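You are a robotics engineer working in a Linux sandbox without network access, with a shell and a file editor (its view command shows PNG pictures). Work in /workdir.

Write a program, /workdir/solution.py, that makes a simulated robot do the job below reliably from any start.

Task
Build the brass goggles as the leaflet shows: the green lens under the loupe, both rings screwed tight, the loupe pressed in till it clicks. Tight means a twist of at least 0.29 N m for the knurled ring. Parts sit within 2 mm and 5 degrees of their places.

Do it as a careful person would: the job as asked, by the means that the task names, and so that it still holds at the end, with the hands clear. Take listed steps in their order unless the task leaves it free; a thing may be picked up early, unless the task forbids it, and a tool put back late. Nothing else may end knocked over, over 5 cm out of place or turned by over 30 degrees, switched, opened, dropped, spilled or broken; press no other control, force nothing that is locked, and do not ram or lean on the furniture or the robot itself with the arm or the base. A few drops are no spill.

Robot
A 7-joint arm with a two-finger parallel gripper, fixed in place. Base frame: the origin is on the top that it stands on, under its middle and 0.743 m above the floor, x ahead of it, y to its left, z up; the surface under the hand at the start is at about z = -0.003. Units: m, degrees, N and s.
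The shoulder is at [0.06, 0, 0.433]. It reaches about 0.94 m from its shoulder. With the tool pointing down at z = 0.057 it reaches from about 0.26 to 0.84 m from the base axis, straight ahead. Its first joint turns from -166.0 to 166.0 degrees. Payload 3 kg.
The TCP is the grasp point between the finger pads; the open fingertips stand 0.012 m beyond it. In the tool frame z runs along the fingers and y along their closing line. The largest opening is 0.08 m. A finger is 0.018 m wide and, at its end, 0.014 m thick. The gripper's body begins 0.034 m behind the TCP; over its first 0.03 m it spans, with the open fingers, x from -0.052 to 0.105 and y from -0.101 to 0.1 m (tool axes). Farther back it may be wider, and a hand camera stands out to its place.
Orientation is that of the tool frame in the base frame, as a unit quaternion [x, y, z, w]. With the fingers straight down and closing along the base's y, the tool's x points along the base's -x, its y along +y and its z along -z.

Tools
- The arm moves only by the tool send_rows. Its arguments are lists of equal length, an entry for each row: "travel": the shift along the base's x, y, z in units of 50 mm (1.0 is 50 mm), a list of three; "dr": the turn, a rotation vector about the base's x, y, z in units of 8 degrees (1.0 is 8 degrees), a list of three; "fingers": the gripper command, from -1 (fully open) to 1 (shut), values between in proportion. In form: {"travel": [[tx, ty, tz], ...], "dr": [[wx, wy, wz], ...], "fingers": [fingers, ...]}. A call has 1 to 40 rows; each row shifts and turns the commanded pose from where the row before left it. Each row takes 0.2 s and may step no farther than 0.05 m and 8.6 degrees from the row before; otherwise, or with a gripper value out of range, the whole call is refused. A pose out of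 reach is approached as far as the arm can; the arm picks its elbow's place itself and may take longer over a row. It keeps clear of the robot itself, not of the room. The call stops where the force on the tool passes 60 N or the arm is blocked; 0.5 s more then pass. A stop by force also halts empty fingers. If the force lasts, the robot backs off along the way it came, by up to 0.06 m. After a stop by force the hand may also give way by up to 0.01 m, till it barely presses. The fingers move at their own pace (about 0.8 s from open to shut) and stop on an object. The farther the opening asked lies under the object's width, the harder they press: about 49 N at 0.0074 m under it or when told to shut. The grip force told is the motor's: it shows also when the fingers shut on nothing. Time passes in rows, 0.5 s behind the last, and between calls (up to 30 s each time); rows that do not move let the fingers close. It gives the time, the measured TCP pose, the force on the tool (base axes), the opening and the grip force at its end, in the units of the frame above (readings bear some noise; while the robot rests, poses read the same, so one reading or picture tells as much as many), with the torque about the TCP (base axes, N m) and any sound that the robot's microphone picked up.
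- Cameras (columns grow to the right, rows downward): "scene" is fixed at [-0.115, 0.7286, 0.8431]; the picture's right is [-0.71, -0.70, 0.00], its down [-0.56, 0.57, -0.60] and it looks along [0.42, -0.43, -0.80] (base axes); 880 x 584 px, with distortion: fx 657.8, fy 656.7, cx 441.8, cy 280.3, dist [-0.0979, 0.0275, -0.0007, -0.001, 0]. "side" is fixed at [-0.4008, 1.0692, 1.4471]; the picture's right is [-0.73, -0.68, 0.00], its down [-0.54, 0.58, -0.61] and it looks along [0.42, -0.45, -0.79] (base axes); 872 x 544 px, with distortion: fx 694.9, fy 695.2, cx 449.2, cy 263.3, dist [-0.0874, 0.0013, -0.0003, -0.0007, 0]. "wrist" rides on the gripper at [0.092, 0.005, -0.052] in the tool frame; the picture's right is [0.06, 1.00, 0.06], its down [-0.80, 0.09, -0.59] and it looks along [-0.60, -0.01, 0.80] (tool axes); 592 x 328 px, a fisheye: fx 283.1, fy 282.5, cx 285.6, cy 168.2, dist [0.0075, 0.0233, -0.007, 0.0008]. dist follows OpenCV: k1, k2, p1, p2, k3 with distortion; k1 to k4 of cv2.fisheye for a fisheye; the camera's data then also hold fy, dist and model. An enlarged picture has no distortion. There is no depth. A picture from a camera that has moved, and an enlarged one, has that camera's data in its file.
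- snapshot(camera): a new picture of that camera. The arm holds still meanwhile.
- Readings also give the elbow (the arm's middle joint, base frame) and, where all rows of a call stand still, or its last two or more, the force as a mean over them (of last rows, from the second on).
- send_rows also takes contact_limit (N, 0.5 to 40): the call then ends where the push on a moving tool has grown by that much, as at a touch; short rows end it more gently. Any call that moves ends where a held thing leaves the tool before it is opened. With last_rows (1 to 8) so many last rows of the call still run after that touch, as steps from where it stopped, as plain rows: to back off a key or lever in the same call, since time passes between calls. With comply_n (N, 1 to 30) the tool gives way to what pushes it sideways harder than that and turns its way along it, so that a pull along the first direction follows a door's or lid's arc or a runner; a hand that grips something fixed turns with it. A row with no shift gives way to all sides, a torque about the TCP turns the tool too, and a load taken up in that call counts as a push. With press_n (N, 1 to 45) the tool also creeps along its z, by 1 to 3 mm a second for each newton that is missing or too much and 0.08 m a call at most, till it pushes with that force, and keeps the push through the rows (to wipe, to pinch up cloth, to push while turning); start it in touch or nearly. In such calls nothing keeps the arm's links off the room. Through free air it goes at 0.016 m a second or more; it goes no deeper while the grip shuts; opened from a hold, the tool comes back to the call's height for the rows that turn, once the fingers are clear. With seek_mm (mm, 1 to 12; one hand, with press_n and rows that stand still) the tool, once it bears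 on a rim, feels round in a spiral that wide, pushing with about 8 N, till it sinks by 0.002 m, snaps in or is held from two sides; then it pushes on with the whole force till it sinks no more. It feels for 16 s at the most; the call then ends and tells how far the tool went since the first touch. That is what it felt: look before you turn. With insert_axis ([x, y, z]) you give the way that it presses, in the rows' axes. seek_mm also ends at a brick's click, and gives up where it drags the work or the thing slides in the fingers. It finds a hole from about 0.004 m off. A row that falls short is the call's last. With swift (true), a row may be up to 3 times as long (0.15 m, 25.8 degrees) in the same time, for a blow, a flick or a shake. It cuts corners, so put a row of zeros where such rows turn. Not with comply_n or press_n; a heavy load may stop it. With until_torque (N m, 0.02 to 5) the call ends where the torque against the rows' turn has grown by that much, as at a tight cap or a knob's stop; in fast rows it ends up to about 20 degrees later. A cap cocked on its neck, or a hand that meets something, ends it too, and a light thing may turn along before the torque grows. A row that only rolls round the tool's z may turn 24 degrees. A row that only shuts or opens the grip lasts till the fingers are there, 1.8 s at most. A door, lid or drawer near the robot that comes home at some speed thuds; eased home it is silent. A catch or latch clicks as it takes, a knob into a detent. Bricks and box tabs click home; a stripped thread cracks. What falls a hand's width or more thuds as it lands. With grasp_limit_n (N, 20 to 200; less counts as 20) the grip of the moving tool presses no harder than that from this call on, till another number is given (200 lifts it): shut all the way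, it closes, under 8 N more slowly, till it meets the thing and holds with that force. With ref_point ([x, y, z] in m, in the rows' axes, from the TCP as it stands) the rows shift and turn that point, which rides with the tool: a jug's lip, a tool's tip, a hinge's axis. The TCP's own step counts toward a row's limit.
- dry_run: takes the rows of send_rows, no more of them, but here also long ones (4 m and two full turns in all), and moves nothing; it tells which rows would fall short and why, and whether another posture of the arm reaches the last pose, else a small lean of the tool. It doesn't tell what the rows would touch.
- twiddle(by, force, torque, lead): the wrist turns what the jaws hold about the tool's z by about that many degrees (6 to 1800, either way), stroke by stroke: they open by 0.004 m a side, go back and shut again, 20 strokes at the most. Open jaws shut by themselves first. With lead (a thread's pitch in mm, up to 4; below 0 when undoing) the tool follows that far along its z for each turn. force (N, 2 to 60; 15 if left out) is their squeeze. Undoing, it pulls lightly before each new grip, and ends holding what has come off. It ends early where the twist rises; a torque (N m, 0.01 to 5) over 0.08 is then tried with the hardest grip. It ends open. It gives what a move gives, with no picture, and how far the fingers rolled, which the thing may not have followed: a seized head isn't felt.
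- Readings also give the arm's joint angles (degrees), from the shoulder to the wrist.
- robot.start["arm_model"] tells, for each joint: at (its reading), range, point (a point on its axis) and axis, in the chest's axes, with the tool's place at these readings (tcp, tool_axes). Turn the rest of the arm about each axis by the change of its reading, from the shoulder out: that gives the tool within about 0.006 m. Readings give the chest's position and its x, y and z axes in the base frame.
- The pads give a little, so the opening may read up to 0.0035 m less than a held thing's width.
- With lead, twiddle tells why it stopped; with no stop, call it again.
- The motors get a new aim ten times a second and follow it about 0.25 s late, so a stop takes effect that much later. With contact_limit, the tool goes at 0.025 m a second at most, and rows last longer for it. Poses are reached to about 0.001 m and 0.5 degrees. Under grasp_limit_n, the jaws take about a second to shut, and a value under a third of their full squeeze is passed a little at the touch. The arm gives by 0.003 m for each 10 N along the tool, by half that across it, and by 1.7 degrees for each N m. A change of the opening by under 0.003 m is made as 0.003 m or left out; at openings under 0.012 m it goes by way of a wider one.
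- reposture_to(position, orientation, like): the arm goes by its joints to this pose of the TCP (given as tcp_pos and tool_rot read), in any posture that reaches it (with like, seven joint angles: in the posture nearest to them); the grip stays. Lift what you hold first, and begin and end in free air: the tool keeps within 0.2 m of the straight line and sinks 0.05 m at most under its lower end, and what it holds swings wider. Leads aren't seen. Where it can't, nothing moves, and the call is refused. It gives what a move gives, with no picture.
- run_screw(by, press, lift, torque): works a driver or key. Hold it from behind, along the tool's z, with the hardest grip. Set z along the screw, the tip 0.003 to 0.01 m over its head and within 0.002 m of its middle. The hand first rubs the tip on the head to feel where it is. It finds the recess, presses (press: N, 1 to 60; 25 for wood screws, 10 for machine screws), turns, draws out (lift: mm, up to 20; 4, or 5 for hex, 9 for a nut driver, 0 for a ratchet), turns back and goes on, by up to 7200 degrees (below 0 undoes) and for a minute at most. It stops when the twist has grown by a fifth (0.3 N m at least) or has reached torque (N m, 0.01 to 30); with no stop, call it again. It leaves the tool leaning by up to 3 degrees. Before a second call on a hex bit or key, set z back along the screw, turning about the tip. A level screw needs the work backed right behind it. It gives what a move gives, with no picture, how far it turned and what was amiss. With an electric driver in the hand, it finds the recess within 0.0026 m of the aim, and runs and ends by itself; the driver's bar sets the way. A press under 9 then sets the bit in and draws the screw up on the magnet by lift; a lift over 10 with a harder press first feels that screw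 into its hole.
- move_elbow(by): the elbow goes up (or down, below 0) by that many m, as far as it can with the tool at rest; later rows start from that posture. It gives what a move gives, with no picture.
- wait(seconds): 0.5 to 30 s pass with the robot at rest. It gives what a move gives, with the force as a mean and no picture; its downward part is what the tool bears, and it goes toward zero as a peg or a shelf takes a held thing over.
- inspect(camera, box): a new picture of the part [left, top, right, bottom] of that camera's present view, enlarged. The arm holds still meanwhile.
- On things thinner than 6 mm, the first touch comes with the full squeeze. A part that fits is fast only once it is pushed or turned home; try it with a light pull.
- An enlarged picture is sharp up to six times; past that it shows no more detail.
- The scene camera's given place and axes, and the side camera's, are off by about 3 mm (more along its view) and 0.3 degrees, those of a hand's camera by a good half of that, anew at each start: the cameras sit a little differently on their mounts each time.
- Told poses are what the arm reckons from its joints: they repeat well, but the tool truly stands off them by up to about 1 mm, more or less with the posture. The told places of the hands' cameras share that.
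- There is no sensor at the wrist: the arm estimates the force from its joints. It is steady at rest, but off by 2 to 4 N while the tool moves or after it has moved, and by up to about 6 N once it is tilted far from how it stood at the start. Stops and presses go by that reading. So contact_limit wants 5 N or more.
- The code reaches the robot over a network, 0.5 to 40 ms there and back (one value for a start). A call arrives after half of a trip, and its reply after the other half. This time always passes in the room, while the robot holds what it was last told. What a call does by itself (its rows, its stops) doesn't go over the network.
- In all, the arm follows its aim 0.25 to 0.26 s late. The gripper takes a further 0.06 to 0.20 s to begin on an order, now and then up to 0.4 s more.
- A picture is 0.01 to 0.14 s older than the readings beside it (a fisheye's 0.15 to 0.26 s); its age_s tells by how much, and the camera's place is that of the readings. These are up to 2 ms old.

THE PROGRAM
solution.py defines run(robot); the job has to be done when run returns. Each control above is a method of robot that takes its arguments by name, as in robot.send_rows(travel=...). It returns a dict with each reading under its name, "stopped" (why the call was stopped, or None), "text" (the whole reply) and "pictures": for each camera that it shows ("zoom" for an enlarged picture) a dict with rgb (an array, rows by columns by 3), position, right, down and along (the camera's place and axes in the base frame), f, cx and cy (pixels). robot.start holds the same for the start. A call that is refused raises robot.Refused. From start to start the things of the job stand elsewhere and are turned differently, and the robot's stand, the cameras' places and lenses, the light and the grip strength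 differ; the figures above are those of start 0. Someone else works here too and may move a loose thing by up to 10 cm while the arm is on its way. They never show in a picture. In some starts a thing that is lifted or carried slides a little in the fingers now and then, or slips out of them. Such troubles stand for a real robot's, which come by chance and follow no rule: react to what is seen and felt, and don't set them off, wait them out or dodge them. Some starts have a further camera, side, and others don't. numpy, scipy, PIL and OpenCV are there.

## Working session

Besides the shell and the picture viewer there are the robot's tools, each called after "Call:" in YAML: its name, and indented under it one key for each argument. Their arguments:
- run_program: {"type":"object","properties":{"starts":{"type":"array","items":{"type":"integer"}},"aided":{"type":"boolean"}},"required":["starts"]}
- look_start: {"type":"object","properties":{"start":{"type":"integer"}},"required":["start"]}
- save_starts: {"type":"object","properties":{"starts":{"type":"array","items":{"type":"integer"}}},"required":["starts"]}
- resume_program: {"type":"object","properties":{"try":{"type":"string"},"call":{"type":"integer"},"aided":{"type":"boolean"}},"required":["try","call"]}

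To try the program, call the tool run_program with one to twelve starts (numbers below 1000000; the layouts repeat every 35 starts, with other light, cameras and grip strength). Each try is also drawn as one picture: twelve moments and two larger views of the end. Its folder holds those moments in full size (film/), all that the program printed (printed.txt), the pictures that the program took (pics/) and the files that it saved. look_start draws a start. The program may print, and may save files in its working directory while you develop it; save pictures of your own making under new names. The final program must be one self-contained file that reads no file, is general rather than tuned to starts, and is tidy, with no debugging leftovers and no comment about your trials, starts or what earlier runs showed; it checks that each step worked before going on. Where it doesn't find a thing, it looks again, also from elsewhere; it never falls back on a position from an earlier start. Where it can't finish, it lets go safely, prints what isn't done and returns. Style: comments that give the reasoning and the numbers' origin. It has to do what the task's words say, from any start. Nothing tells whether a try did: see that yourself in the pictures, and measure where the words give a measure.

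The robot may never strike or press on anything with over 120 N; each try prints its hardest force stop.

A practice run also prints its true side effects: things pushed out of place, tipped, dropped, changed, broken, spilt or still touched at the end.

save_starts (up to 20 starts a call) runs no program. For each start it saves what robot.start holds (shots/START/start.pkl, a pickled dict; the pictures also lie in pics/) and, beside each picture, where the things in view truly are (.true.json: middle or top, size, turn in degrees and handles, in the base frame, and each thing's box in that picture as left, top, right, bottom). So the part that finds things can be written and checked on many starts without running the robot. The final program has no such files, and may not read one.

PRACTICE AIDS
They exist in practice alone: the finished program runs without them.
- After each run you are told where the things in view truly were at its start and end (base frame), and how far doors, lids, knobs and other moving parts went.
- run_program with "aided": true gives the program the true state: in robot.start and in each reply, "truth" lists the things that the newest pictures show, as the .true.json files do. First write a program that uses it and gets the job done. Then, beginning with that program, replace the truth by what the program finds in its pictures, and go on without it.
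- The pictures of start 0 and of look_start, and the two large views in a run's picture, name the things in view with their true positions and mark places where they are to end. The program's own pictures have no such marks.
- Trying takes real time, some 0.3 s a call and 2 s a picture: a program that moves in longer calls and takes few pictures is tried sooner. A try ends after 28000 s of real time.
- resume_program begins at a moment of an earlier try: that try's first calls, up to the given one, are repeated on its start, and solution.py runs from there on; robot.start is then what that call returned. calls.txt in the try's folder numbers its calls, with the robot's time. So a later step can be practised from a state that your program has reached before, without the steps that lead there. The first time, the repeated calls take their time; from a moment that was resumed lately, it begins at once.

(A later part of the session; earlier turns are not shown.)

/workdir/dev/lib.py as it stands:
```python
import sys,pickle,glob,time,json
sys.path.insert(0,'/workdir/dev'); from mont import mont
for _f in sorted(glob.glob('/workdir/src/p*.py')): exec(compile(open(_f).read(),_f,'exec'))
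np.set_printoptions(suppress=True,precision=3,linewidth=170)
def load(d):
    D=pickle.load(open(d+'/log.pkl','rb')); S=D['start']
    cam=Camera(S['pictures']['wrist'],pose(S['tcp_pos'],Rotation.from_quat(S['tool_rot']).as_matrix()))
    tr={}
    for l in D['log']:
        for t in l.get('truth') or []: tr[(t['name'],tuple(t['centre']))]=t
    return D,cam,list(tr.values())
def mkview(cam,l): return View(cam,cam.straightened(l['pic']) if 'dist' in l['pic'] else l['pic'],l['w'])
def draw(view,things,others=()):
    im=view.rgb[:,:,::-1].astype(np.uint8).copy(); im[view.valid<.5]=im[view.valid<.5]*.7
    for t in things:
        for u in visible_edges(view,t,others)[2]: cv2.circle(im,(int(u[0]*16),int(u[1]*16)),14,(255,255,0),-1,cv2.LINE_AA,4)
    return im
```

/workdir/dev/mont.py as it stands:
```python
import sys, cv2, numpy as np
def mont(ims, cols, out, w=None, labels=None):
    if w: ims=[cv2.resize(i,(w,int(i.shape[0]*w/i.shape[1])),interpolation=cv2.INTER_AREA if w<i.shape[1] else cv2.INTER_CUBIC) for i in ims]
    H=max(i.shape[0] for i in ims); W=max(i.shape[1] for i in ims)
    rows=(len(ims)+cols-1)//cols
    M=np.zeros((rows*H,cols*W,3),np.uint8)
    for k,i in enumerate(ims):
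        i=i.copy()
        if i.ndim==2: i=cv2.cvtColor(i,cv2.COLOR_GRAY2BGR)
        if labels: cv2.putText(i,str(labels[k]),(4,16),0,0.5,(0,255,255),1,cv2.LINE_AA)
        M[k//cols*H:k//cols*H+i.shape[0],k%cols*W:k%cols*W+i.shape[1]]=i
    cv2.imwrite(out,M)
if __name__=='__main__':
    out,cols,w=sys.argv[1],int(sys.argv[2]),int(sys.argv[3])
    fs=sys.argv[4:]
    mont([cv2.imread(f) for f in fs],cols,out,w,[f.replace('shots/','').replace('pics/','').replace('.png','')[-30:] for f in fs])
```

Call:
run_program:
  starts: [356,357,359,360,361,362,363,364,365,366]
  aided: false

```text
start 356: the program ran to its end; ended at 1035 s after 576 calls; force stops 0; side effects: none; picture: runs/064_start356/film.png
truly, at the start (base frame, m): red lens middle [0.244, 0.652, 0.008], turned 99.0 degrees; lens guard middle [0.305, 0.075, 0.005], turned -7.0 degrees; green lens middle [0.461, 0.018, 0.008], turned -67.0 degrees; lens guard middle [0.087, 0.408, 0.005], turned -137.0 degrees; knurled ring middle [0.256, 0.517, 0.009], turned 149.0 degrees; knurled ring middle [0.147, 0.442, 0.009], turned -109.0 degrees; clip-on loupe middle [0.496, 0.045, 0.01], turned -144.0 degrees; leaflet middle [0.529, 0.429, 0.129], turned -92.0 degrees; goggle frame middle [0.294, 0.335, 0.026], turned -90.0 degrees
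truly, at the end (base frame, m): red lens middle [0.291, 0.376, 0.04], turned 85.0 degrees; lens guard middle [0.291, 0.376, 0.046], turned -100.0 degrees; green lens middle [0.291, 0.295, 0.04], turned -29.0 degrees; lens guard middle [0.291, 0.295, 0.046], turned -156.0 degrees; knurled ring middle [0.291, 0.376, 0.044], turned 54.0 degrees; knurled ring middle [0.291, 0.294, 0.044], turned 138.0 degrees; clip-on loupe middle [0.3, 0.284, 0.048], turned -89.0 degrees; goggle frame middle [0.294, 0.335, 0.026], turned -90.0 degrees; leaflet middle [0.529, 0.429, 0.129], turned -92.0 degrees
The goggles are built.

start 357: the program ran to its end; ended at 876 s after 500 calls; force stops 0; side effects: none; picture: runs/064_start357/film.png
truly, at the start (base frame, m): 
truly, at the end (base frame, m): red lens middle [0.281, 0.559, 0.03], turned 116.0 degrees; lens guard middle [0.281, 0.559, 0.035], turned -20.0 degrees; green lens middle [0.283, 0.488, 0.03], turned -91.0 degrees; lens guard middle [0.284, 0.488, 0.035], turned -26.0 degrees; knurled ring middle [0.28, 0.559, 0.034], turned -28.0 degrees; knurled ring middle [0.283, 0.488, 0.034], turned -26.0 degrees; clip-on loupe middle [0.293, 0.481, 0.037], turned -92.0 degrees; goggle frame middle [0.285, 0.523, 0.018], turned -88.0 degrees; leaflet middle [0.57, 0.596, 0.125], turned -88.0 degrees
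The goggles are built.

start 359: the program ran to its end; ended at 1115 s after 615 calls; force stops 0; side effects: none; picture: runs/064_start359/film.png
truly, at the start (base frame, m): red lens middle [0.24, 0.702, 0.003], turned 33.0 degrees; lens guard middle [0.063, 0.485, 0.0], turned 4.0 degrees; green lens middle [0.354, 0.469, 0.003], turned -126.0 degrees; lens guard middle [0.353, 0.313, 0.0], turned -106.0 degrees; knurled ring middle [0.072, 0.616, 0.004], turned -16.0 degrees; knurled ring middle [0.137, 0.458, 0.004], turned 164.0 degrees; clip-on loupe middle [0.128, 0.346, 0.006], turned -8.0 degrees; goggle frame middle [0.237, 0.488, 0.02], turned -89.0 degrees; leaflet middle [0.532, 0.481, 0.126], turned -84.0 degrees
truly, at the end (base frame, m): red lens middle [0.233, 0.525, 0.033], turned 18.0 degrees; lens guard middle [0.234, 0.45, 0.038], turned -32.0 degrees; green lens middle [0.234, 0.45, 0.033], turned -126.0 degrees; lens guard middle [0.233, 0.525, 0.038], turned -87.0 degrees; knurled ring middle [0.234, 0.525, 0.037], turned -140.0 degrees; knurled ring middle [0.234, 0.45, 0.037], turned 35.0 degrees; clip-on loupe middle [0.243, 0.441, 0.04], turned -89.0 degrees; goggle frame middle [0.237, 0.488, 0.02], turned -90.0 degrees; leaflet middle [0.532, 0.481, 0.126], turned -84.0 degrees
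The goggles are built.

start 360: the program ran to its end; ended at 992 s after 631 calls; force stops 0; side effects: none; picture: runs/064_start360/film.png
truly, at the start (base frame, m): red lens middle [0.431, -0.083, 0.0], turned 78.0 degrees; lens guard middle [0.735, 0.265, -0.002], turned 170.0 degrees; green lens middle [0.614, 0.075, 0.0], turned 142.0 degrees; lens guard middle [0.649, 0.031, -0.002], turned -112.0 degrees; knurled ring middle [0.396, 0.23, 0.002], turned 11.0 degrees; knurled ring middle [0.329, 0.123, 0.002], turned -80.0 degrees; clip-on loupe middle [0.369, -0.082, 0.003], turned 52.0 degrees; goggle frame middle [0.53, 0.111, 0.017], turned -137.0 degrees
truly, at the end (base frame, m): red lens middle [0.555, 0.137, 0.029], turned 98.0 degrees; lens guard middle [0.556, 0.138, 0.034], turned 167.0 degrees; green lens middle [0.502, 0.088, 0.029], turned 154.0 degrees; lens guard middle [0.502, 0.088, 0.034], turned -77.0 degrees; knurled ring middle [0.502, 0.088, 0.033], turned -167.0 degrees; knurled ring middle [0.555, 0.138, 0.033], turned 40.0 degrees; clip-on loupe middle [0.502, 0.075, 0.037], turned -139.0 degrees; goggle frame middle [0.53, 0.111, 0.017], turned -137.0 degrees; leaflet middle [0.775, -0.066, 0.131], turned -139.0 degrees
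The goggles are built.

start 361: the program ran to its end; ended at 1134 s after 639 calls; force stops 0; side effects: none; picture: runs/064_start361/film.png
truly, at the start (base frame, m): red lens middle [0.113, 0.406, 0.0], turned -12.0 degrees; lens guard middle [0.378, 0.561, -0.002], turned -143.0 degrees; green lens middle [0.292, 0.708, 0.0], turned -170.0 degrees; lens guard middle [0.236, 0.32, -0.002], turned -102.0 degrees; knurled ring middle [0.232, 0.761, 0.002], turned -122.0 degrees; knurled ring middle [0.408, 0.32, 0.002], turned 107.0 degrees; clip-on loupe middle [0.183, 0.435, 0.003], turned -154.0 degrees; goggle frame middle [0.283, 0.498, 0.019], turned -88.0 degrees; leaflet middle [0.576, 0.512, 0.115], turned -85.0 degrees
truly, at the end (base frame, m): red lens middle [0.279, 0.539, 0.032], turned -46.0 degrees; lens guard middle [0.281, 0.458, 0.038], turned -147.0 degrees; green lens middle [0.281, 0.458, 0.032], turned 166.0 degrees; lens guard middle [0.279, 0.538, 0.038], turned -143.0 degrees; knurled ring middle [0.279, 0.539, 0.037], turned 30.0 degrees; knurled ring middle [0.281, 0.458, 0.037], turned 100.0 degrees; clip-on loupe middle [0.292, 0.449, 0.041], turned -89.0 degrees; goggle frame middle [0.283, 0.499, 0.019], turned -88.0 degrees; leaflet middle [0.576, 0.512, 0.115], turned -85.0 degrees
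The goggles are built.

start 362: the program ran to its end; ended at 990 s after 609 calls; force stops 0; side effects: none; picture: runs/064_start362/film.png
truly, at the start (base frame, m): red lens middle [0.338, -0.033, 0.007], turned -167.0 degrees; lens guard middle [0.244, -0.016, 0.005], turned -56.0 degrees; green lens middle [0.634, 0.33, 0.007], turned 105.0 degrees; lens guard middle [0.463, 0.03, 0.005], turned -9.0 degrees; knurled ring middle [0.349, 0.247, 0.008], turned 174.0 degrees; knurled ring middle [0.248, 0.116, 0.008], turned 62.0 degrees; clip-on loupe middle [0.307, -0.05, 0.009], turned -155.0 degrees; leaflet middle [0.62, -0.056, 0.134], turned -132.0 degrees; gold filament spool middle [0.325, -0.406, 0.033], turned -142.0 degrees; goggle frame middle [0.377, 0.114, 0.023], turned -129.0 degrees
truly, at the end (base frame, m): red lens middle [0.397, 0.143, 0.035], turned -175.0 degrees; lens guard middle [0.397, 0.143, 0.04], turned -131.0 degrees; green lens middle [0.352, 0.088, 0.035], turned 85.0 degrees; lens guard middle [0.352, 0.088, 0.04], turned 50.0 degrees; knurled ring middle [0.352, 0.088, 0.039], turned -38.0 degrees; knurled ring middle [0.397, 0.143, 0.039], turned 141.0 degrees; clip-on loupe middle [0.353, 0.075, 0.043], turned -129.0 degrees; goggle frame middle [0.376, 0.113, 0.023], turned -129.0 degrees; leaflet middle [0.62, -0.056, 0.134], turned -132.0 degrees
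The goggles are built.

start 363: the program ran to its end; ended at 1312 s after 757 calls; force stops 0; side effects: none; picture: runs/064_start363/film.png
truly, at the start (base frame, m): red lens middle [0.398, 0.539, 0.005], turned 161.0 degrees; lens guard middle [0.278, 0.725, 0.003], turned -25.0 degrees; green lens middle [0.412, 0.329, 0.005], turned -9.0 degrees; lens guard middle [0.218, 0.424, 0.003], turned 110.0 degrees; knurled ring middle [0.351, 0.213, 0.007], turned -60.0 degrees; knurled ring middle [0.364, 0.645, 0.007], turned 137.0 degrees; clip-on loupe middle [0.214, 0.317, 0.008], turned -132.0 degrees; goggle frame middle [0.357, 0.397, 0.021], turned -94.0 degrees
truly, at the end (base frame, m): red lens middle [0.358, 0.433, 0.033], turned 151.0 degrees; lens guard middle [0.358, 0.432, 0.038], turned -156.0 degrees; green lens middle [0.351, 0.362, 0.033], turned 14.0 degrees; lens guard middle [0.351, 0.362, 0.038], turned 89.0 degrees; knurled ring middle [0.351, 0.362, 0.037], turned -80.0 degrees; knurled ring middle [0.357, 0.432, 0.037], turned 48.0 degrees; clip-on loupe middle [0.359, 0.353, 0.041], turned -95.0 degrees; goggle frame middle [0.357, 0.397, 0.021], turned -95.0 degrees; leaflet middle [0.645, 0.437, 0.141], turned -92.0 degrees
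The goggles are built.

start 364: the program ran to its end; ended at 1261 s after 711 calls; force stops 0; side effects: none; picture: runs/064_start364/film.png
truly, at the start (base frame, m): red lens middle [0.126, -0.557, 0.001], turned 154.0 degrees; lens guard middle [0.338, -0.572, -0.002], turned 76.0 degrees; green lens middle [0.323, -0.679, 0.001], turned -23.0 degrees; lens guard middle [-0.039, -0.205, -0.002], turned 133.0 degrees; knurled ring middle [0.255, -0.4, 0.003], turned -129.0 degrees; knurled ring middle [-0.01, -0.339, 0.003], turned -147.0 degrees; clip-on loupe middle [0.098, -0.535, 0.011], turned 20.0 degrees; leaflet middle [-0.033, -0.687, 0.132], turned 143.0 degrees; goggle frame middle [0.173, -0.466, 0.018], turned 142.0 degrees
truly, at the end (base frame, m): red lens middle [0.204, -0.488, 0.032], turned -78.0 degrees; lens guard middle [0.144, -0.44, 0.037], turned 88.0 degrees; green lens middle [0.144, -0.44, 0.032], turned -37.0 degrees; lens guard middle [0.205, -0.488, 0.037], turned 141.0 degrees; knurled ring middle [0.144, -0.44, 0.036], turned 86.0 degrees; knurled ring middle [0.205, -0.488, 0.036], turned 129.0 degrees; clip-on loupe middle [0.13, -0.441, 0.04], turned 141.0 degrees; goggle frame middle [0.172, -0.466, 0.018], turned 141.0 degrees; leaflet middle [-0.033, -0.687, 0.132], turned 143.0 degrees
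The goggles are built.

start 365: the program ran to its end; ended at 1254 s after 764 calls; force stops 0; side effects: none; picture: runs/064_start365/film.png
truly, at the start (base frame, m): red lens middle [0.187, 0.517, 0.001], turned -103.0 degrees; lens guard middle [0.385, 0.698, -0.002], turned 50.0 degrees; green lens middle [0.165, 0.763, 0.001], turned -142.0 degrees; lens guard middle [0.388, 0.532, -0.002], turned -69.0 degrees; knurled ring middle [0.406, 0.415, 0.002], turned -74.0 degrees; knurled ring middle [0.376, 0.321, 0.002], turned 172.0 degrees; clip-on loupe middle [0.464, 0.471, 0.004], turned -71.0 degrees; goggle frame middle [0.317, 0.521, 0.019], turned -92.0 degrees
truly, at the end (base frame, m): red lens middle [0.317, 0.561, 0.033], turned -97.0 degrees; lens guard middle [0.312, 0.479, 0.039], turned 27.0 degrees; green lens middle [0.312, 0.479, 0.033], turned -156.0 degrees; lens guard middle [0.316, 0.561, 0.039], turned -93.0 degrees; knurled ring middle [0.312, 0.479, 0.038], turned 107.0 degrees; knurled ring middle [0.316, 0.561, 0.038], turned -50.0 degrees; clip-on loupe middle [0.321, 0.469, 0.042], turned -92.0 degrees; goggle frame middle [0.317, 0.52, 0.019], turned -93.0 degrees; leaflet middle [0.621, 0.452, 0.125], turned -90.0 degrees
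The goggles are built.

start 366: the program ran to its end; ended at 1013 s after 597 calls; force stops 0; side effects: none; picture: runs/064_start366/film.png
truly, at the start (base frame, m): red lens middle [0.267, -0.323, 0.008], turned -163.0 degrees; lens guard middle [0.186, -0.102, 0.006], turned 66.0 degrees; green lens middle [0.157, -0.196, 0.008], turned -50.0 degrees; lens guard middle [0.374, -0.123, 0.006], turned -30.0 degrees; knurled ring middle [0.297, 0.138, 0.01], turned -48.0 degrees; knurled ring middle [0.373, -0.483, 0.01], turned -82.0 degrees; clip-on loupe middle [0.183, -0.436, 0.011], turned -112.0 degrees; goggle frame middle [0.282, -0.091, 0.027], turned -93.0 degrees; leaflet middle [0.554, -0.053, 0.125], turned -87.0 degrees
truly, at the end (base frame, m): red lens middle [0.282, -0.05, 0.041], turned -140.0 degrees; lens guard middle [0.276, -0.131, 0.046], turned -156.0 degrees; green lens middle [0.276, -0.131, 0.041], turned -46.0 degrees; lens guard middle [0.282, -0.05, 0.046], turned -33.0 degrees; knurled ring middle [0.276, -0.131, 0.045], turned -50.0 degrees; knurled ring middle [0.282, -0.05, 0.045], turned 144.0 degrees; clip-on loupe middle [0.285, -0.142, 0.049], turned -94.0 degrees; goggle frame middle [0.282, -0.091, 0.027], turned -94.0 degrees; leaflet middle [0.554, -0.053, 0.125], turned -87.0 degrees
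The goggles are built.
```

```bash
cd /workdir; cp solution.py dev/final_064.py; ls runs/064_start356 runs/064_start356/film; ls runs/064_start356/pics | tail -5; head -c 1200 runs/064_start356/calls.txt; echo; for d in runs/064_start*; do echo $d $(grep -c "left the tool" $d/calls.txt) $(grep -ci "thud" $d/calls.txt) $(grep -ci "snap\b" $d/calls.txt); done
```

```text
runs/064_start356:
calls.txt
film
film.png
pics
printed.txt
solution.py

runs/064_start356/film:
00_0s.png
01_22s.png
02_69s.png
03_118s.png
04_199s.png
05_250s.png
06_345s.png
07_426s.png
08_530s.png
09_658s.png
10_908s.png
11_1035s.png
608_zoom.png
620_zoom.json
620_zoom.png
623_zoom.json
623_zoom.png
1 0.1 s snapshot
2 1.3 s send_rows
3 2.6 s send_rows
4 4.3 s reposture_to
5 5.8 s reposture_to
6 6.8 s wait
7 6.8 s snapshot
8 8.2 s reposture_to
9 9.3 s wait
10 9.3 s snapshot
11 10.9 s reposture_to
12 11.9 s wait
13 12.0 s snapshot
14 13.4 s reposture_to
15 14.4 s wait
16 14.4 s snapshot
17 15.9 s reposture_to
18 16.9 s wait
19 16.9 s snapshot
20 18.3 s reposture_to
21 19.4 s wait
22 19.4 s snapshot
23 21.0 s reposture_to
24 22.0 s wait
25 22.1 s snapshot
26 23.5 s reposture_to
27 24.5 s wait
28 24.6 s snapshot
29 25.9 s reposture_to
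30 27.0 s wait
31 27.0 s snapshot
32 28.4 s reposture_to
33 29.5 s wait
34 29.5 s snapshot
35 31.1 s reposture_to
36 32.1 s wait
37 32.1 s snapshot
38 33.5 s reposture_to
39 34.6 s wait
40 34.6 s snapshot
41 36.0 s reposture_to
42 37.1 s wait
43 37.1 s snapshot
44 38.5 s reposture_to
45 39.5 s wait
46 39.6 s snapshot
47 54.2 s reposture_to
48 55.2 s wait
49 55.3 s inspect
50 56.3 s wait
51 56.4 s inspect
52 57.4 s wait
53 57.5 s inspect
54 62.6 s reposture_to
55 63.6 s wait
56 63.7 s inspect
57 65.8 s reposture_to
58 66.8 s wait
59 66.8 s inspect
60 68.8 s reposture_to
61 69.9 s wait
62 69.9 s inspect
63 74.4 s reposture_to
64 75.4 s wait
65 75.5 s i
runs/064_start356 0 0 0
runs/064_start357 0 0 0
runs/064_start359 0 0 0
runs/064_start360 0 0 0
runs/064_start361 0 0 0
runs/064_start362 0 0 0
runs/064_start363 0 0 0
runs/064_start364 0 0 0
runs/064_start365 0 0 0
runs/064_start366 0 0 0
```

View /workdir/runs/064_start365/film.png

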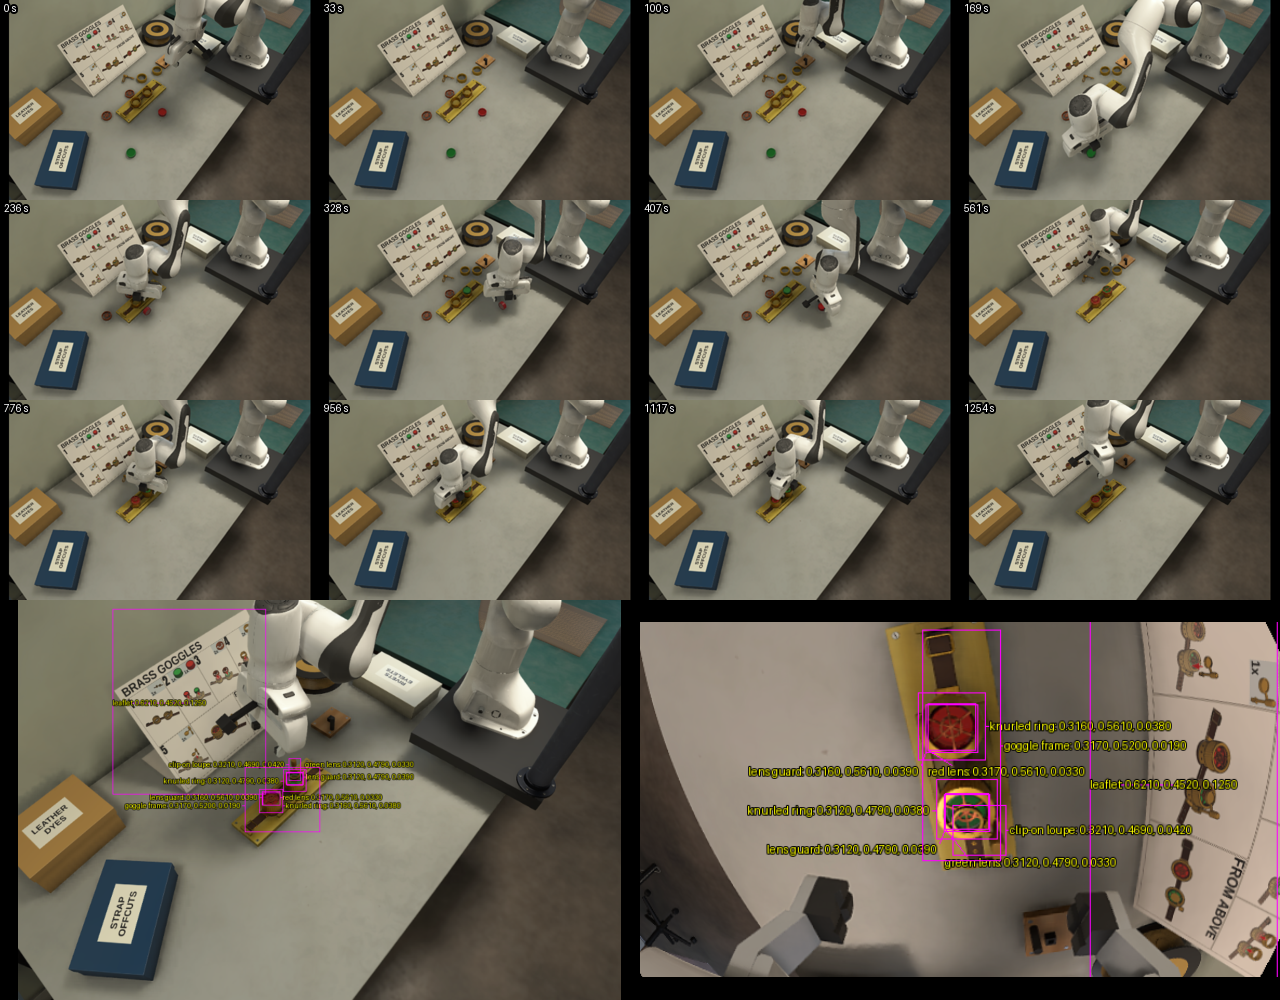

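```bash
cd /workdir && python3 dev/mont.py my/end064.png 5 320 $(for d in runs/064_start*; do ls $d/pics/*_zoom.png | sort -t/ -k4 -n | tail -1; done); for d in runs/064_start*; do echo $d late snapshots: $(awk '$4=="snapshot" && $1>60 {printf "%s ",$1}' $d/calls.txt) pics $(ls $d/pics/*.png | wc -l); done; cat dev/y7.py
```

```text
runs/064_start356 late snapshots: 266 269 276 pics 107
runs/064_start357 late snapshots: pics 92
runs/064_start359 late snapshots: 372 375 381 443 446 449 pics 117
runs/064_start360 late snapshots: pics 96
runs/064_start361 late snapshots: 102 105 108 357 360 363 pics 125
runs/064_start362 late snapshots: pics 102
runs/064_start363 late snapshots: 310 313 316 570 573 576 pics 144
runs/064_start364 late snapshots: 426 429 432 pics 140
runs/064_start365 late snapshots: 143 146 149 331 334 338 pics 127
runs/064_start366 late snapshots: pics 108
# y7.py RUNDIR call call ... -> my/m.png
exec(open('/workdir/dev/st.py').read())
rec=[r for r in record(sys.argv[1])['rec'] if not isinstance(r[2],str)]
fs=[]
for c in map(int,sys.argv[2:]):
    r=decoded(rec[c-1][2]); p=list(r['pictures'].values())[0]; f='/tmp/c%d.png'%c; cv2.imwrite(f,p['rgb'][:,:,::-1]); fs.append(f)
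import os; os.system('python dev/mont.py my/m.png 3 520 '+' '.join(fs))
```

View /workdir/my/end064.png

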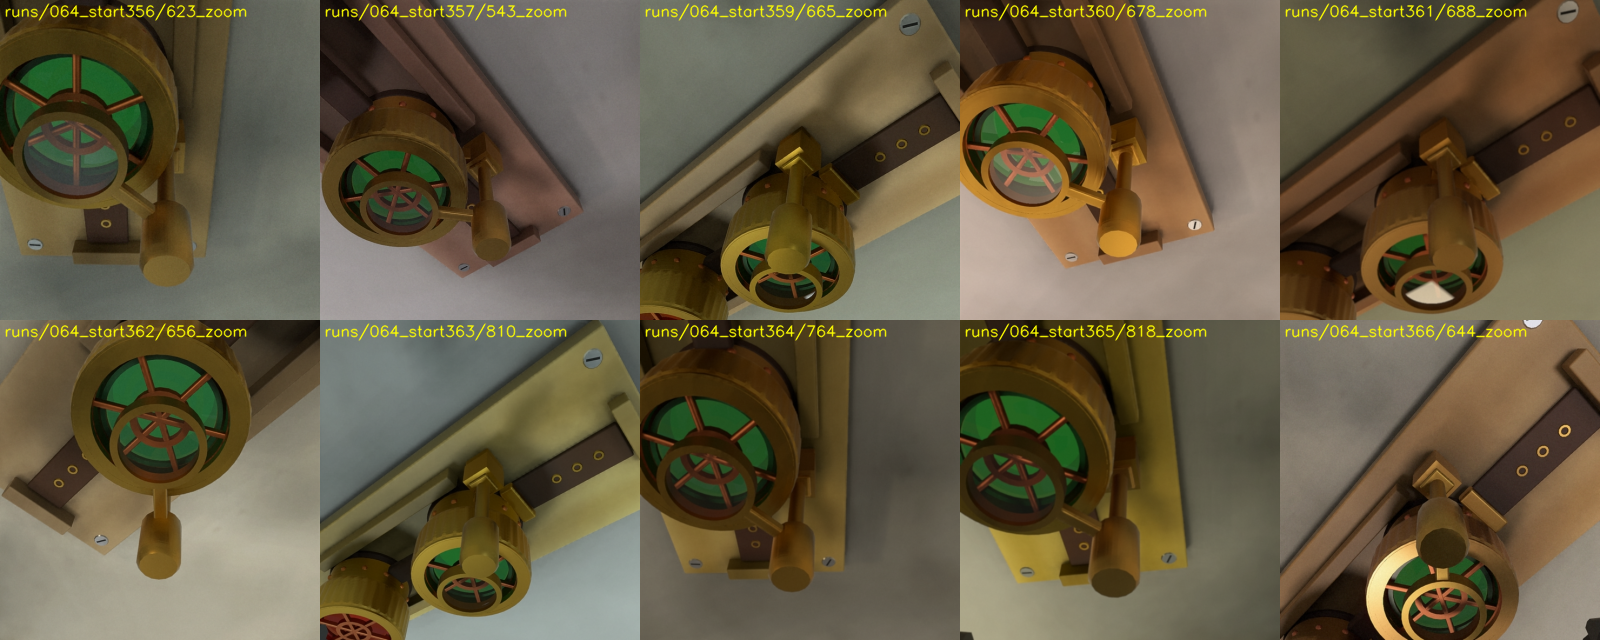

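```bash
cd /workdir && cat > dev/z1.py <<'E'
# z1.py RUNNO : pictures round each search for a lost part (final builds) -> my/lost_K.png
import sys,glob,os,re,cv2,numpy as np
rows=[]
for d in sorted(glob.glob('runs/%s_start*'%sys.argv[1])):
    calls=[l.split() for l in open(d+'/calls.txt')]
    pc=[c for c in calls if c[3] in('snapshot','inspect')]
    fs=sorted(glob.glob(d+'/pics/*.png'),key=lambda f:int(os.path.basename(f).split('_')[0]))
    fs=fs[len(fs)-len(pc):]
    for i,c in enumerate(pc):
        if c[3]=='snapshot' and int(c[0])>60 and pc[i-1][3]!='snapshot':
            j=next((k for k in range(i,len(pc)) if pc[k][3]=='inspect'),i)
            between=[x[3][:4] for x in calls[int(pc[i-1][0]):int(c[0])-1]]
            print(d,c[0],' '.join(between))
            ims=[]
            for k in (i-3,i-2,i-1,i,j):
                im=cv2.imread(fs[k]); s=240/im.shape[0]; im=cv2.resize(im,None,fx=s,fy=s,interpolation=cv2.INTER_AREA)
                w=440 if k==i else 280; o=np.zeros((240,w,3),np.uint8); o[:,:min(w,im.shape[1])]=im[:,:w]
                cv2.putText(o,'%s c%s'%(d[-3:],pc[k][0]),(3,14),0,.5,(0,255,255),1); ims.append(o)
            rows.append(np.hstack(ims))
for n in range(0,len(rows),5): cv2.imwrite('my/lost_%d.png'%(n//5),np.vstack(rows[n:n+5]))
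E
python3 dev/z1.py 064
```

```text
runs/064_start356 266 send send send send wait send send send repo wait
runs/064_start359 372 repo repo repo wait send send repo repo wait
runs/064_start359 443 repo repo repo wait send send repo repo wait
runs/064_start361 102 repo repo repo repo wait send send send repo wait
runs/064_start361 357 wait repo repo send send send send repo wait
runs/064_start363 310 wait repo repo send send send send repo wait
runs/064_start363 570 repo repo repo wait send send repo repo wait
runs/064_start364 426 wait repo repo send send send send repo wait
runs/064_start365 143 repo wait send send send repo wait
runs/064_start365 331 wait send send send repo wait
```

View /workdir/my/lost_0.png

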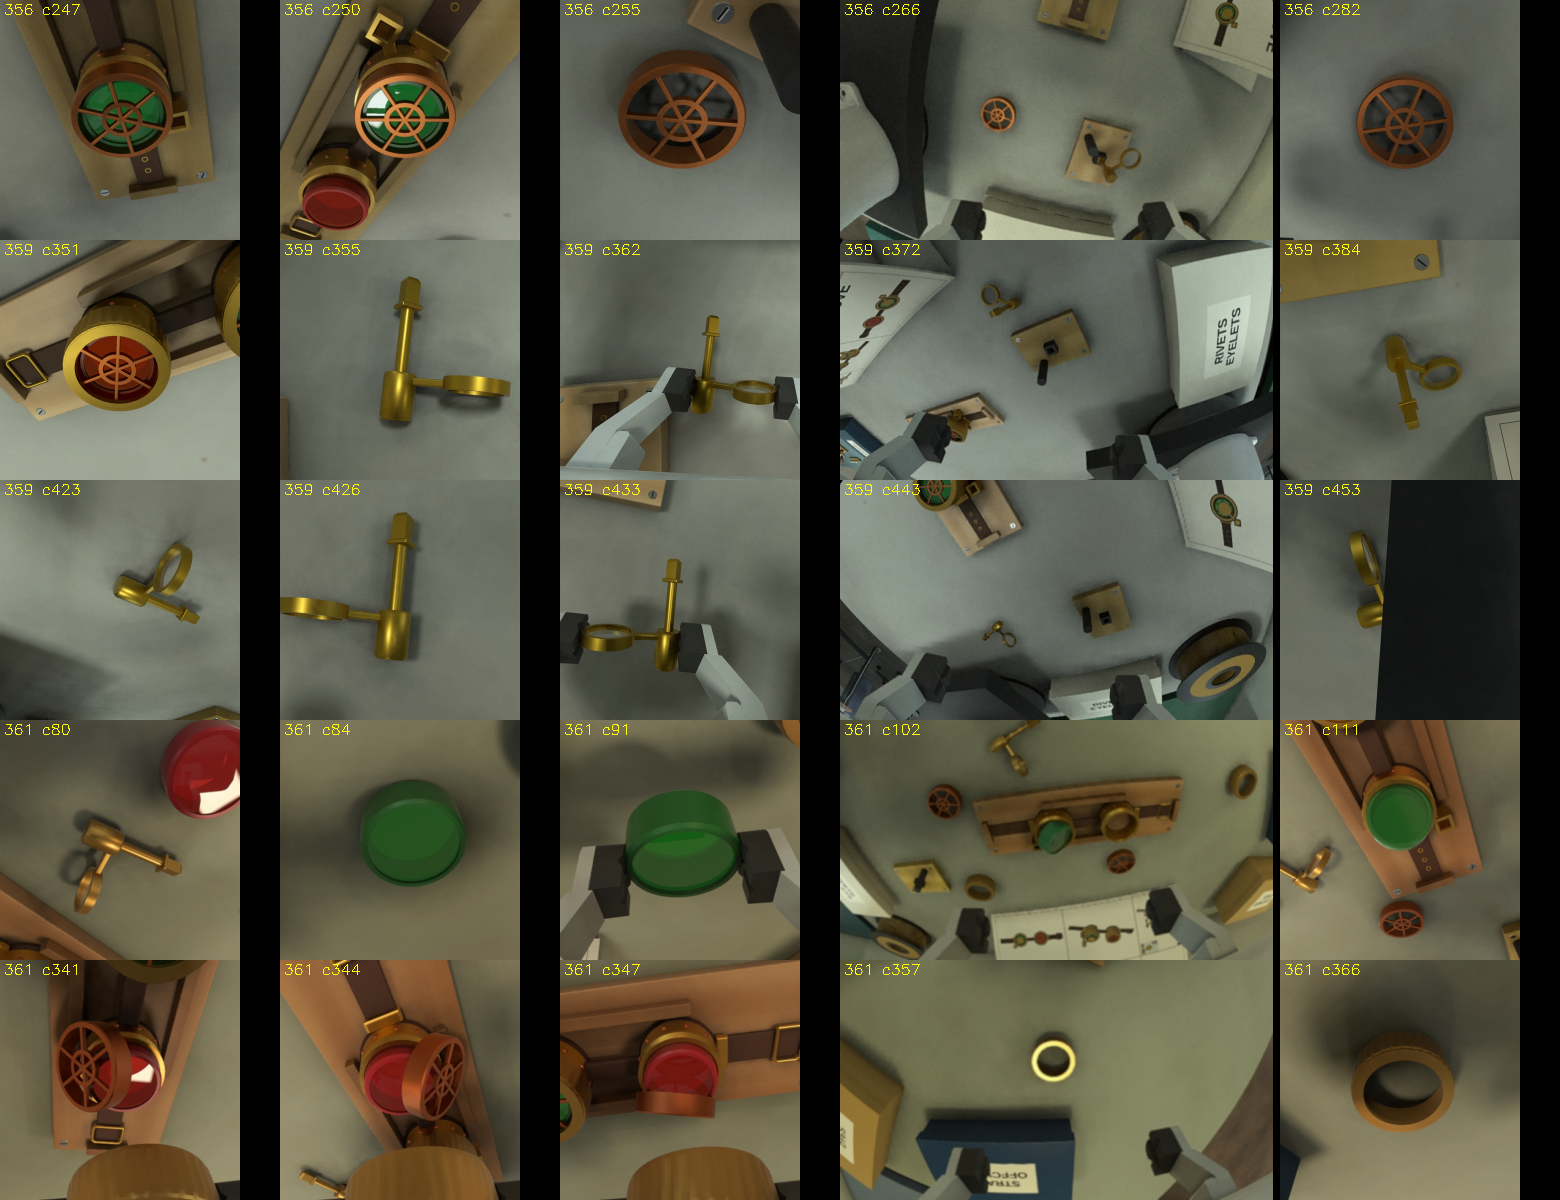

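View /workdir/my/lost_1.png

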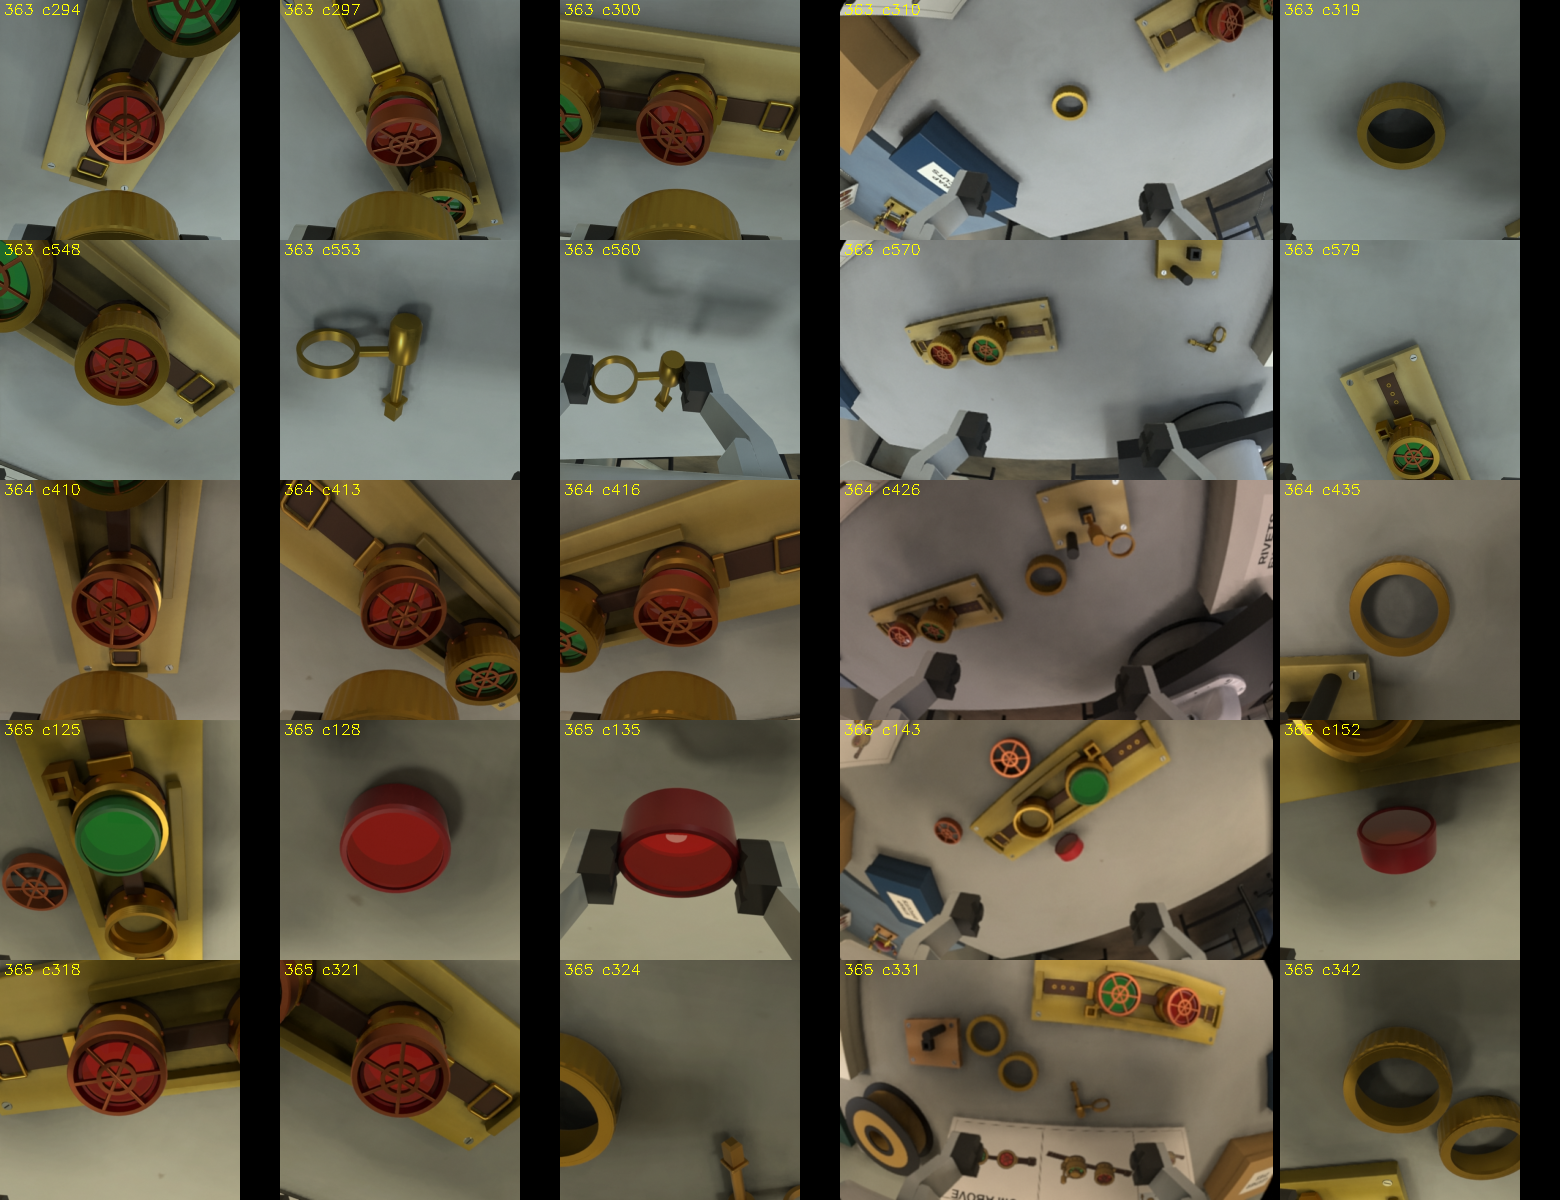

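```bash
cd /workdir
ls -d runs/05[4-9]* runs/06[0-3]*; for r in runs/062* runs/063*; do echo == $r; tail -n 45 $r/solution.py | cut -c1-200; cut -c1-250 $r/printed.txt | head -30; done; python3 -c "
import json;d=json.load(open('shots/0/pics/000_scene.true.json'));print(json.dumps(d)[:900])"
```

```text
runs/054_start349
runs/055_start349
runs/056_start349
runs/057_start349
runs/058_start349
runs/059_start349
runs/060_start349
runs/061_start349
runs/062_start349
runs/063_start349
== runs/062_start349
def run(robot):
    pass
== runs/063_start349
def run(robot):
    def go(dz,n,f):
        r=robot.send_rows(travel=[[0,0,dz/n/50]]*n,dr=[[0,0,0]]*n,fingers=[f]*n)
        print(r['tcp_pos'],r['force'],r['gripper_width'],r.get('heard'))
    go(-12.7,8,1); go(0,2,-0.6); go(50,4,-0.6)
[0.3367, 0.3411, 0.0498] [-1.7, 0.2, 0.6] 0.054 None
[0.3367, 0.3412, 0.0498] [-1.7, 0.2, 1.0] 0.0638 None
[0.3365, 0.3411, 0.0995] [-1.4, 0.5, -0.8] 0.0638 None
{"time_s": 0.0, "things": [{"name": "red lens", "centre": [0.151, 0.378, 0.005], "size": [0.039, 0.039, 0.017], "yaw": -117.0, "tilt": 0, "foot_top_z": [-0.003, 0.014], "box": [469, 374, 497, 403]}, {"name": "lens guard", "centre": [0.151, 0.482, 0.003], "size": [0.046, 0.046, 0.011], "yaw": -40.0, "tilt": 0, "foot_top_z": [-0.003, 0.008], "box": [415, 421, 449, 456]}, {"name": "green lens", "centre": [0.285, 0.625, 0.005], "size": [0.039, 0.039, 0.017], "yaw": -166.0, "tilt": 0, "foot_top_z": [-0.003, 0.014], "box": [272, 427, 303, 458]}, {"name": "lens guard", "centre": [0.255, 0.128, 0.003], "size": [0.046, 0.046, 0.011], "yaw": 128.0, "tilt": 0, "foot_top_z": [-0.003, 0.008], "box": [523, 241, 552, 267]}, {"name": "knurled ring", "centre": [0.371, 0.475, 0.007], "size": [0.054, 0.054, 0.02], "yaw": 155.0, "tilt": 0, "foot_top_z": [-0.003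, 0.017], "box": [313, 320, 350, 356]}, {"name"
```

```bash
cd /workdir && cat dev/v.sh; dev/v.sh 053 349 205 236 | cut -c1-210; cat dev/st.py
```

```text
#!/bin/bash
# v.sh RUN START A B [grep -v pattern]
awk "\$2>=$3 && \$2<=$4" /workdir/runs/$1_start$2/out.txt | awk '!/weigh/ || /ok 0/' | grep -vE "MEAS True|repo|${5:-ZZZ}" | cut -c6- | sed -E "s/\{'contact_limit': 7\}/CL/; s/\{'stopped': .stopped in (row [0-9]+):/\1/; s/ s[01]\.[0-9]+$//; s/send t[0-9]+//; s/\[0\. 0\. 0\.\] r0/jaws/; s/ Tz -?0\.[01][0-9]?//; s/ best inf.*//" | tr -s ' ' | cut -c1-150
205 FIT#36 0.87 goggle frame [340.3 382.1 -9.7] tilt0.0 yaw-95.6 d [ 0.2 -0. 0. ] r [ 0. 0. -0.1]
205 FIT#37 0.92 lens guard [345.1 422.6 30.2] tilt0.2 yaw24.5 d [ 0.3 0.2 -0.5] r [ 0.2 -0.1 0. ]
205 FIT#38 0.75 lens guard [345.1 422.6 41.1] tilt179.8 yaw24.5 d [ 0. 0. -0.7] r [ 0. -0.1 -0. ]
205 AT second guard True [-0.6 0.8 -0.2] tilt0.2
205 STEP screw_on first ring 0
205 STEP mount first ring 0
205 STEP mount first guard 0 8
205 AT first guard True [ 1. -0.2 -0.4] tilt0.2
208 FIT#39 0.91 knurled ring [189.6 350.9 -9.8] tilt0.1 yaw4.2 d [ 0.1 1. -2.1] r [ 0.1 -0.1 -0. ]
208 FIT#40 0.58 knurled ring [189.6 350.8 9.1] tilt179.1 yaw4.2 d [ 0.2 -0. -1.2] r [ 0.6 -0.5 0. ]
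209 jaws p [189.6 350.1 73.6] F [-1.8, 1.1, -0.8] w64.2/0 
210 [ 0.1 1. -59. ] r0 CL p [189. 350.8 14.9] F [-1.7, -0.3, 0.5] w64.2/0 
211 [ 0. 0. -8.1] r0 CL p [188.8 351.1 6.6] F [-1.3, 0.0, 0.2] w64.2/0 
212 jaws {'grasp_limit_n': 35} p [188.9 351.1 6.7] F [-1.2, 0.0, 0.0] w54.0/36 
213 [-0. -0.1 40. ] r0 p [189.6 350.6 46.5] F [-1.5, -0.9, -1.5] w54.0/36 
215 FIT#41 0.80 knurled ring [190. 350.3 29.9] tilt0.1 yaw4.0 d [ 0.4 -0.3 -0.4] r [0.1 0. 0. ]
220 FIT#42 0.96 lens guard [336.6 341.3 30.3] tilt0.2 yaw-35.5 d [0.5 0.1 0.2] r [0. 0. 0.]
220 FIT#43 0.77 lens guard [336.3 341.1 41.6] tilt179.8 yaw-35.5 d [-0.2 -0.1 -0.3] r [ 0. -0. 0.]
222 FIT#44 0.88 knurled ring [336.5 340.9 64.5] tilt0.1 yaw-15.4 d [ 0.2 -0.1 0. ] r [-0.1 -0.1 -0. ]
223 [ 0.5 0.1 -18.8] r-0 CL p [336.3 340.8 61.4] F [-1.3, -0.2, -0.2] w54.0/35 
224 [ 0. 0. -16.7] r0 CL p [336.1 341.2 45.4] F [-2.5, 0.0, 1.0] w54.0/35 row 11 TOUCH
225 [ 0.3 0. -0.4] r0 p [336.2 341.3 45.5] F [-4.4, -1.6, 2.0] w54.0/35 
226 [-0.2 0.1 0.5] r-0 p [336.2 341.3 45.5] F [-4.3, -1.6, 1.9] w54.0/35 
227 jaws p [337.1 341.7 45.6] F [-2.1, -0.3, 0.6] w63.8/0 
228 [ 0. 0. 50.] r0 p [336.2 341.3 96. ] F [-1.2, 0.8, -0.9] w63.8/0 
229 jaws p [336.3 341.4 95.9] F [-1.2, 0.7, -1.0] w79.8/0 
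235 FIT#45 0.87 goggle frame [340.3 381.3 -9.8] tilt0.0 yaw-94.6 d [ 0. -0.8 -0.1] r [0. 0. 1.]
235 FIT#46 0.84 knurled ring [337. 341.4 28.5] tilt0.2 yaw-15.4 d [ 0.7 0. -0.7] r [ 0.1 -0.1 -0. ]
235 FIT#47 0.54 knurled ring [336.8 341.8 47.4] tilt178.4 yaw-15.3 d [-0. 0.3 -1.2] r [-1. -1.2 0. ]
235 AT first ring True [-0.1 -0.1 -0.9] tilt0.2
exec(open('/workdir/dev/lib.py').read())
ALL={s.name:s for s in (FRAME,JIG,STAND,LOUPE,RING,GUARD,RED_LENS,GREEN_LENS)}
def record(d):
    f=open(d+'/rec.pkl','rb'); D=pickle.load(f)
    with contextlib.suppress(EOFError):
        while True: D['rec'].append(pickle.load(f))
    return D
def decoded(r):
    r=dict(r)
    if r.get('pictures'): r['pictures']={k:dict(p,rgb=cv2.imdecode(p['rgb'],1) if p['rgb'].ndim<3 else p['rgb']) for k,p in r['pictures'].items()}
    return r
class Refused(Exception): pass
class Done(BaseException): pass
class Replay:
    Refused=Refused
    def __init__(s,d,stop=10**9): D=record(d); s.start=D['start']; s.rec=D['rec']; s.i=0; s.stop=stop
    def __getattr__(s,name):
        def f(**k):
            if s.i>=min(s.stop,len(s.rec)): raise Done('end')
            n,a,r=s.rec[s.i]
            if n!=name:
                if name=='reposture_to': return decoded(s.rec[s.i-1][2])
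                while s.rec[s.i][0]=='reposture_to': s.i+=1
                n,a,r=s.rec[s.i]
                if n!=name: raise Done(f'diverged at {s.i} {n} {name}')
            s.i+=1
            if isinstance(r,str): raise Refused(r)
            return decoded(r)
        return f
def restore(d,f):
    B=Builder(Replay(d)); S=pickle.load(open(d+'/'+f,'rb')); T=lambda t:t and Thing(ALL[t[0]],t[1],t[2])
    B.things.update({k:T(t) for k,t in S['things'].items()}); B.pilot.held=T(S['held']); B.arm.posture=S['posture']; B.arm.opening=S['opening']
    B.scout.camera.error=S['err']; B.scout.cast=S.get('cast',np.zeros(2)); B.pilot.room=Room(*pickle.load(open(d+'/room.pkl','rb')))
    B.scout.bench=Delaunay(np.vstack([B.pilot.hub,*map(Thing.points,B.scout.others())])[:,:2])
    return B,S
def views_at(B,first,last):
    rec=[r for r in B.arm.robot.rec if not isinstance(r[2],str)]; V=[]; c=B.scout.camera
    for n,a,r in rec[first-1:last]:
        if n=='inspect': V.append(View(c,decoded(r)['pictures']['zoom'],r.get('gripper_width',w)))
        elif n=='snapshot': V.append(View(c,c.straightened(decoded(r)['pictures']['wrist']),r.get('gripper_width',w)))
        else: w=r['gripper_width']
    return V
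def cast_of(d):
    import os
    B,S=restore(d,'st%d.pkl'%sorted(int(os.path.basename(f)[2:-4]) for f in glob.glob(d+'/st*.pkl'))[1])
    rec=[r for r in B.arm.robot.rec if not isinstance(r[2],str)]
    return ColourPlan(B.scout.on_bench(B.pilot.hub),REACH,views_at(B,2,[i for i,r in enumerate(rec) if r[0]=='inspect'][0])).cast
```

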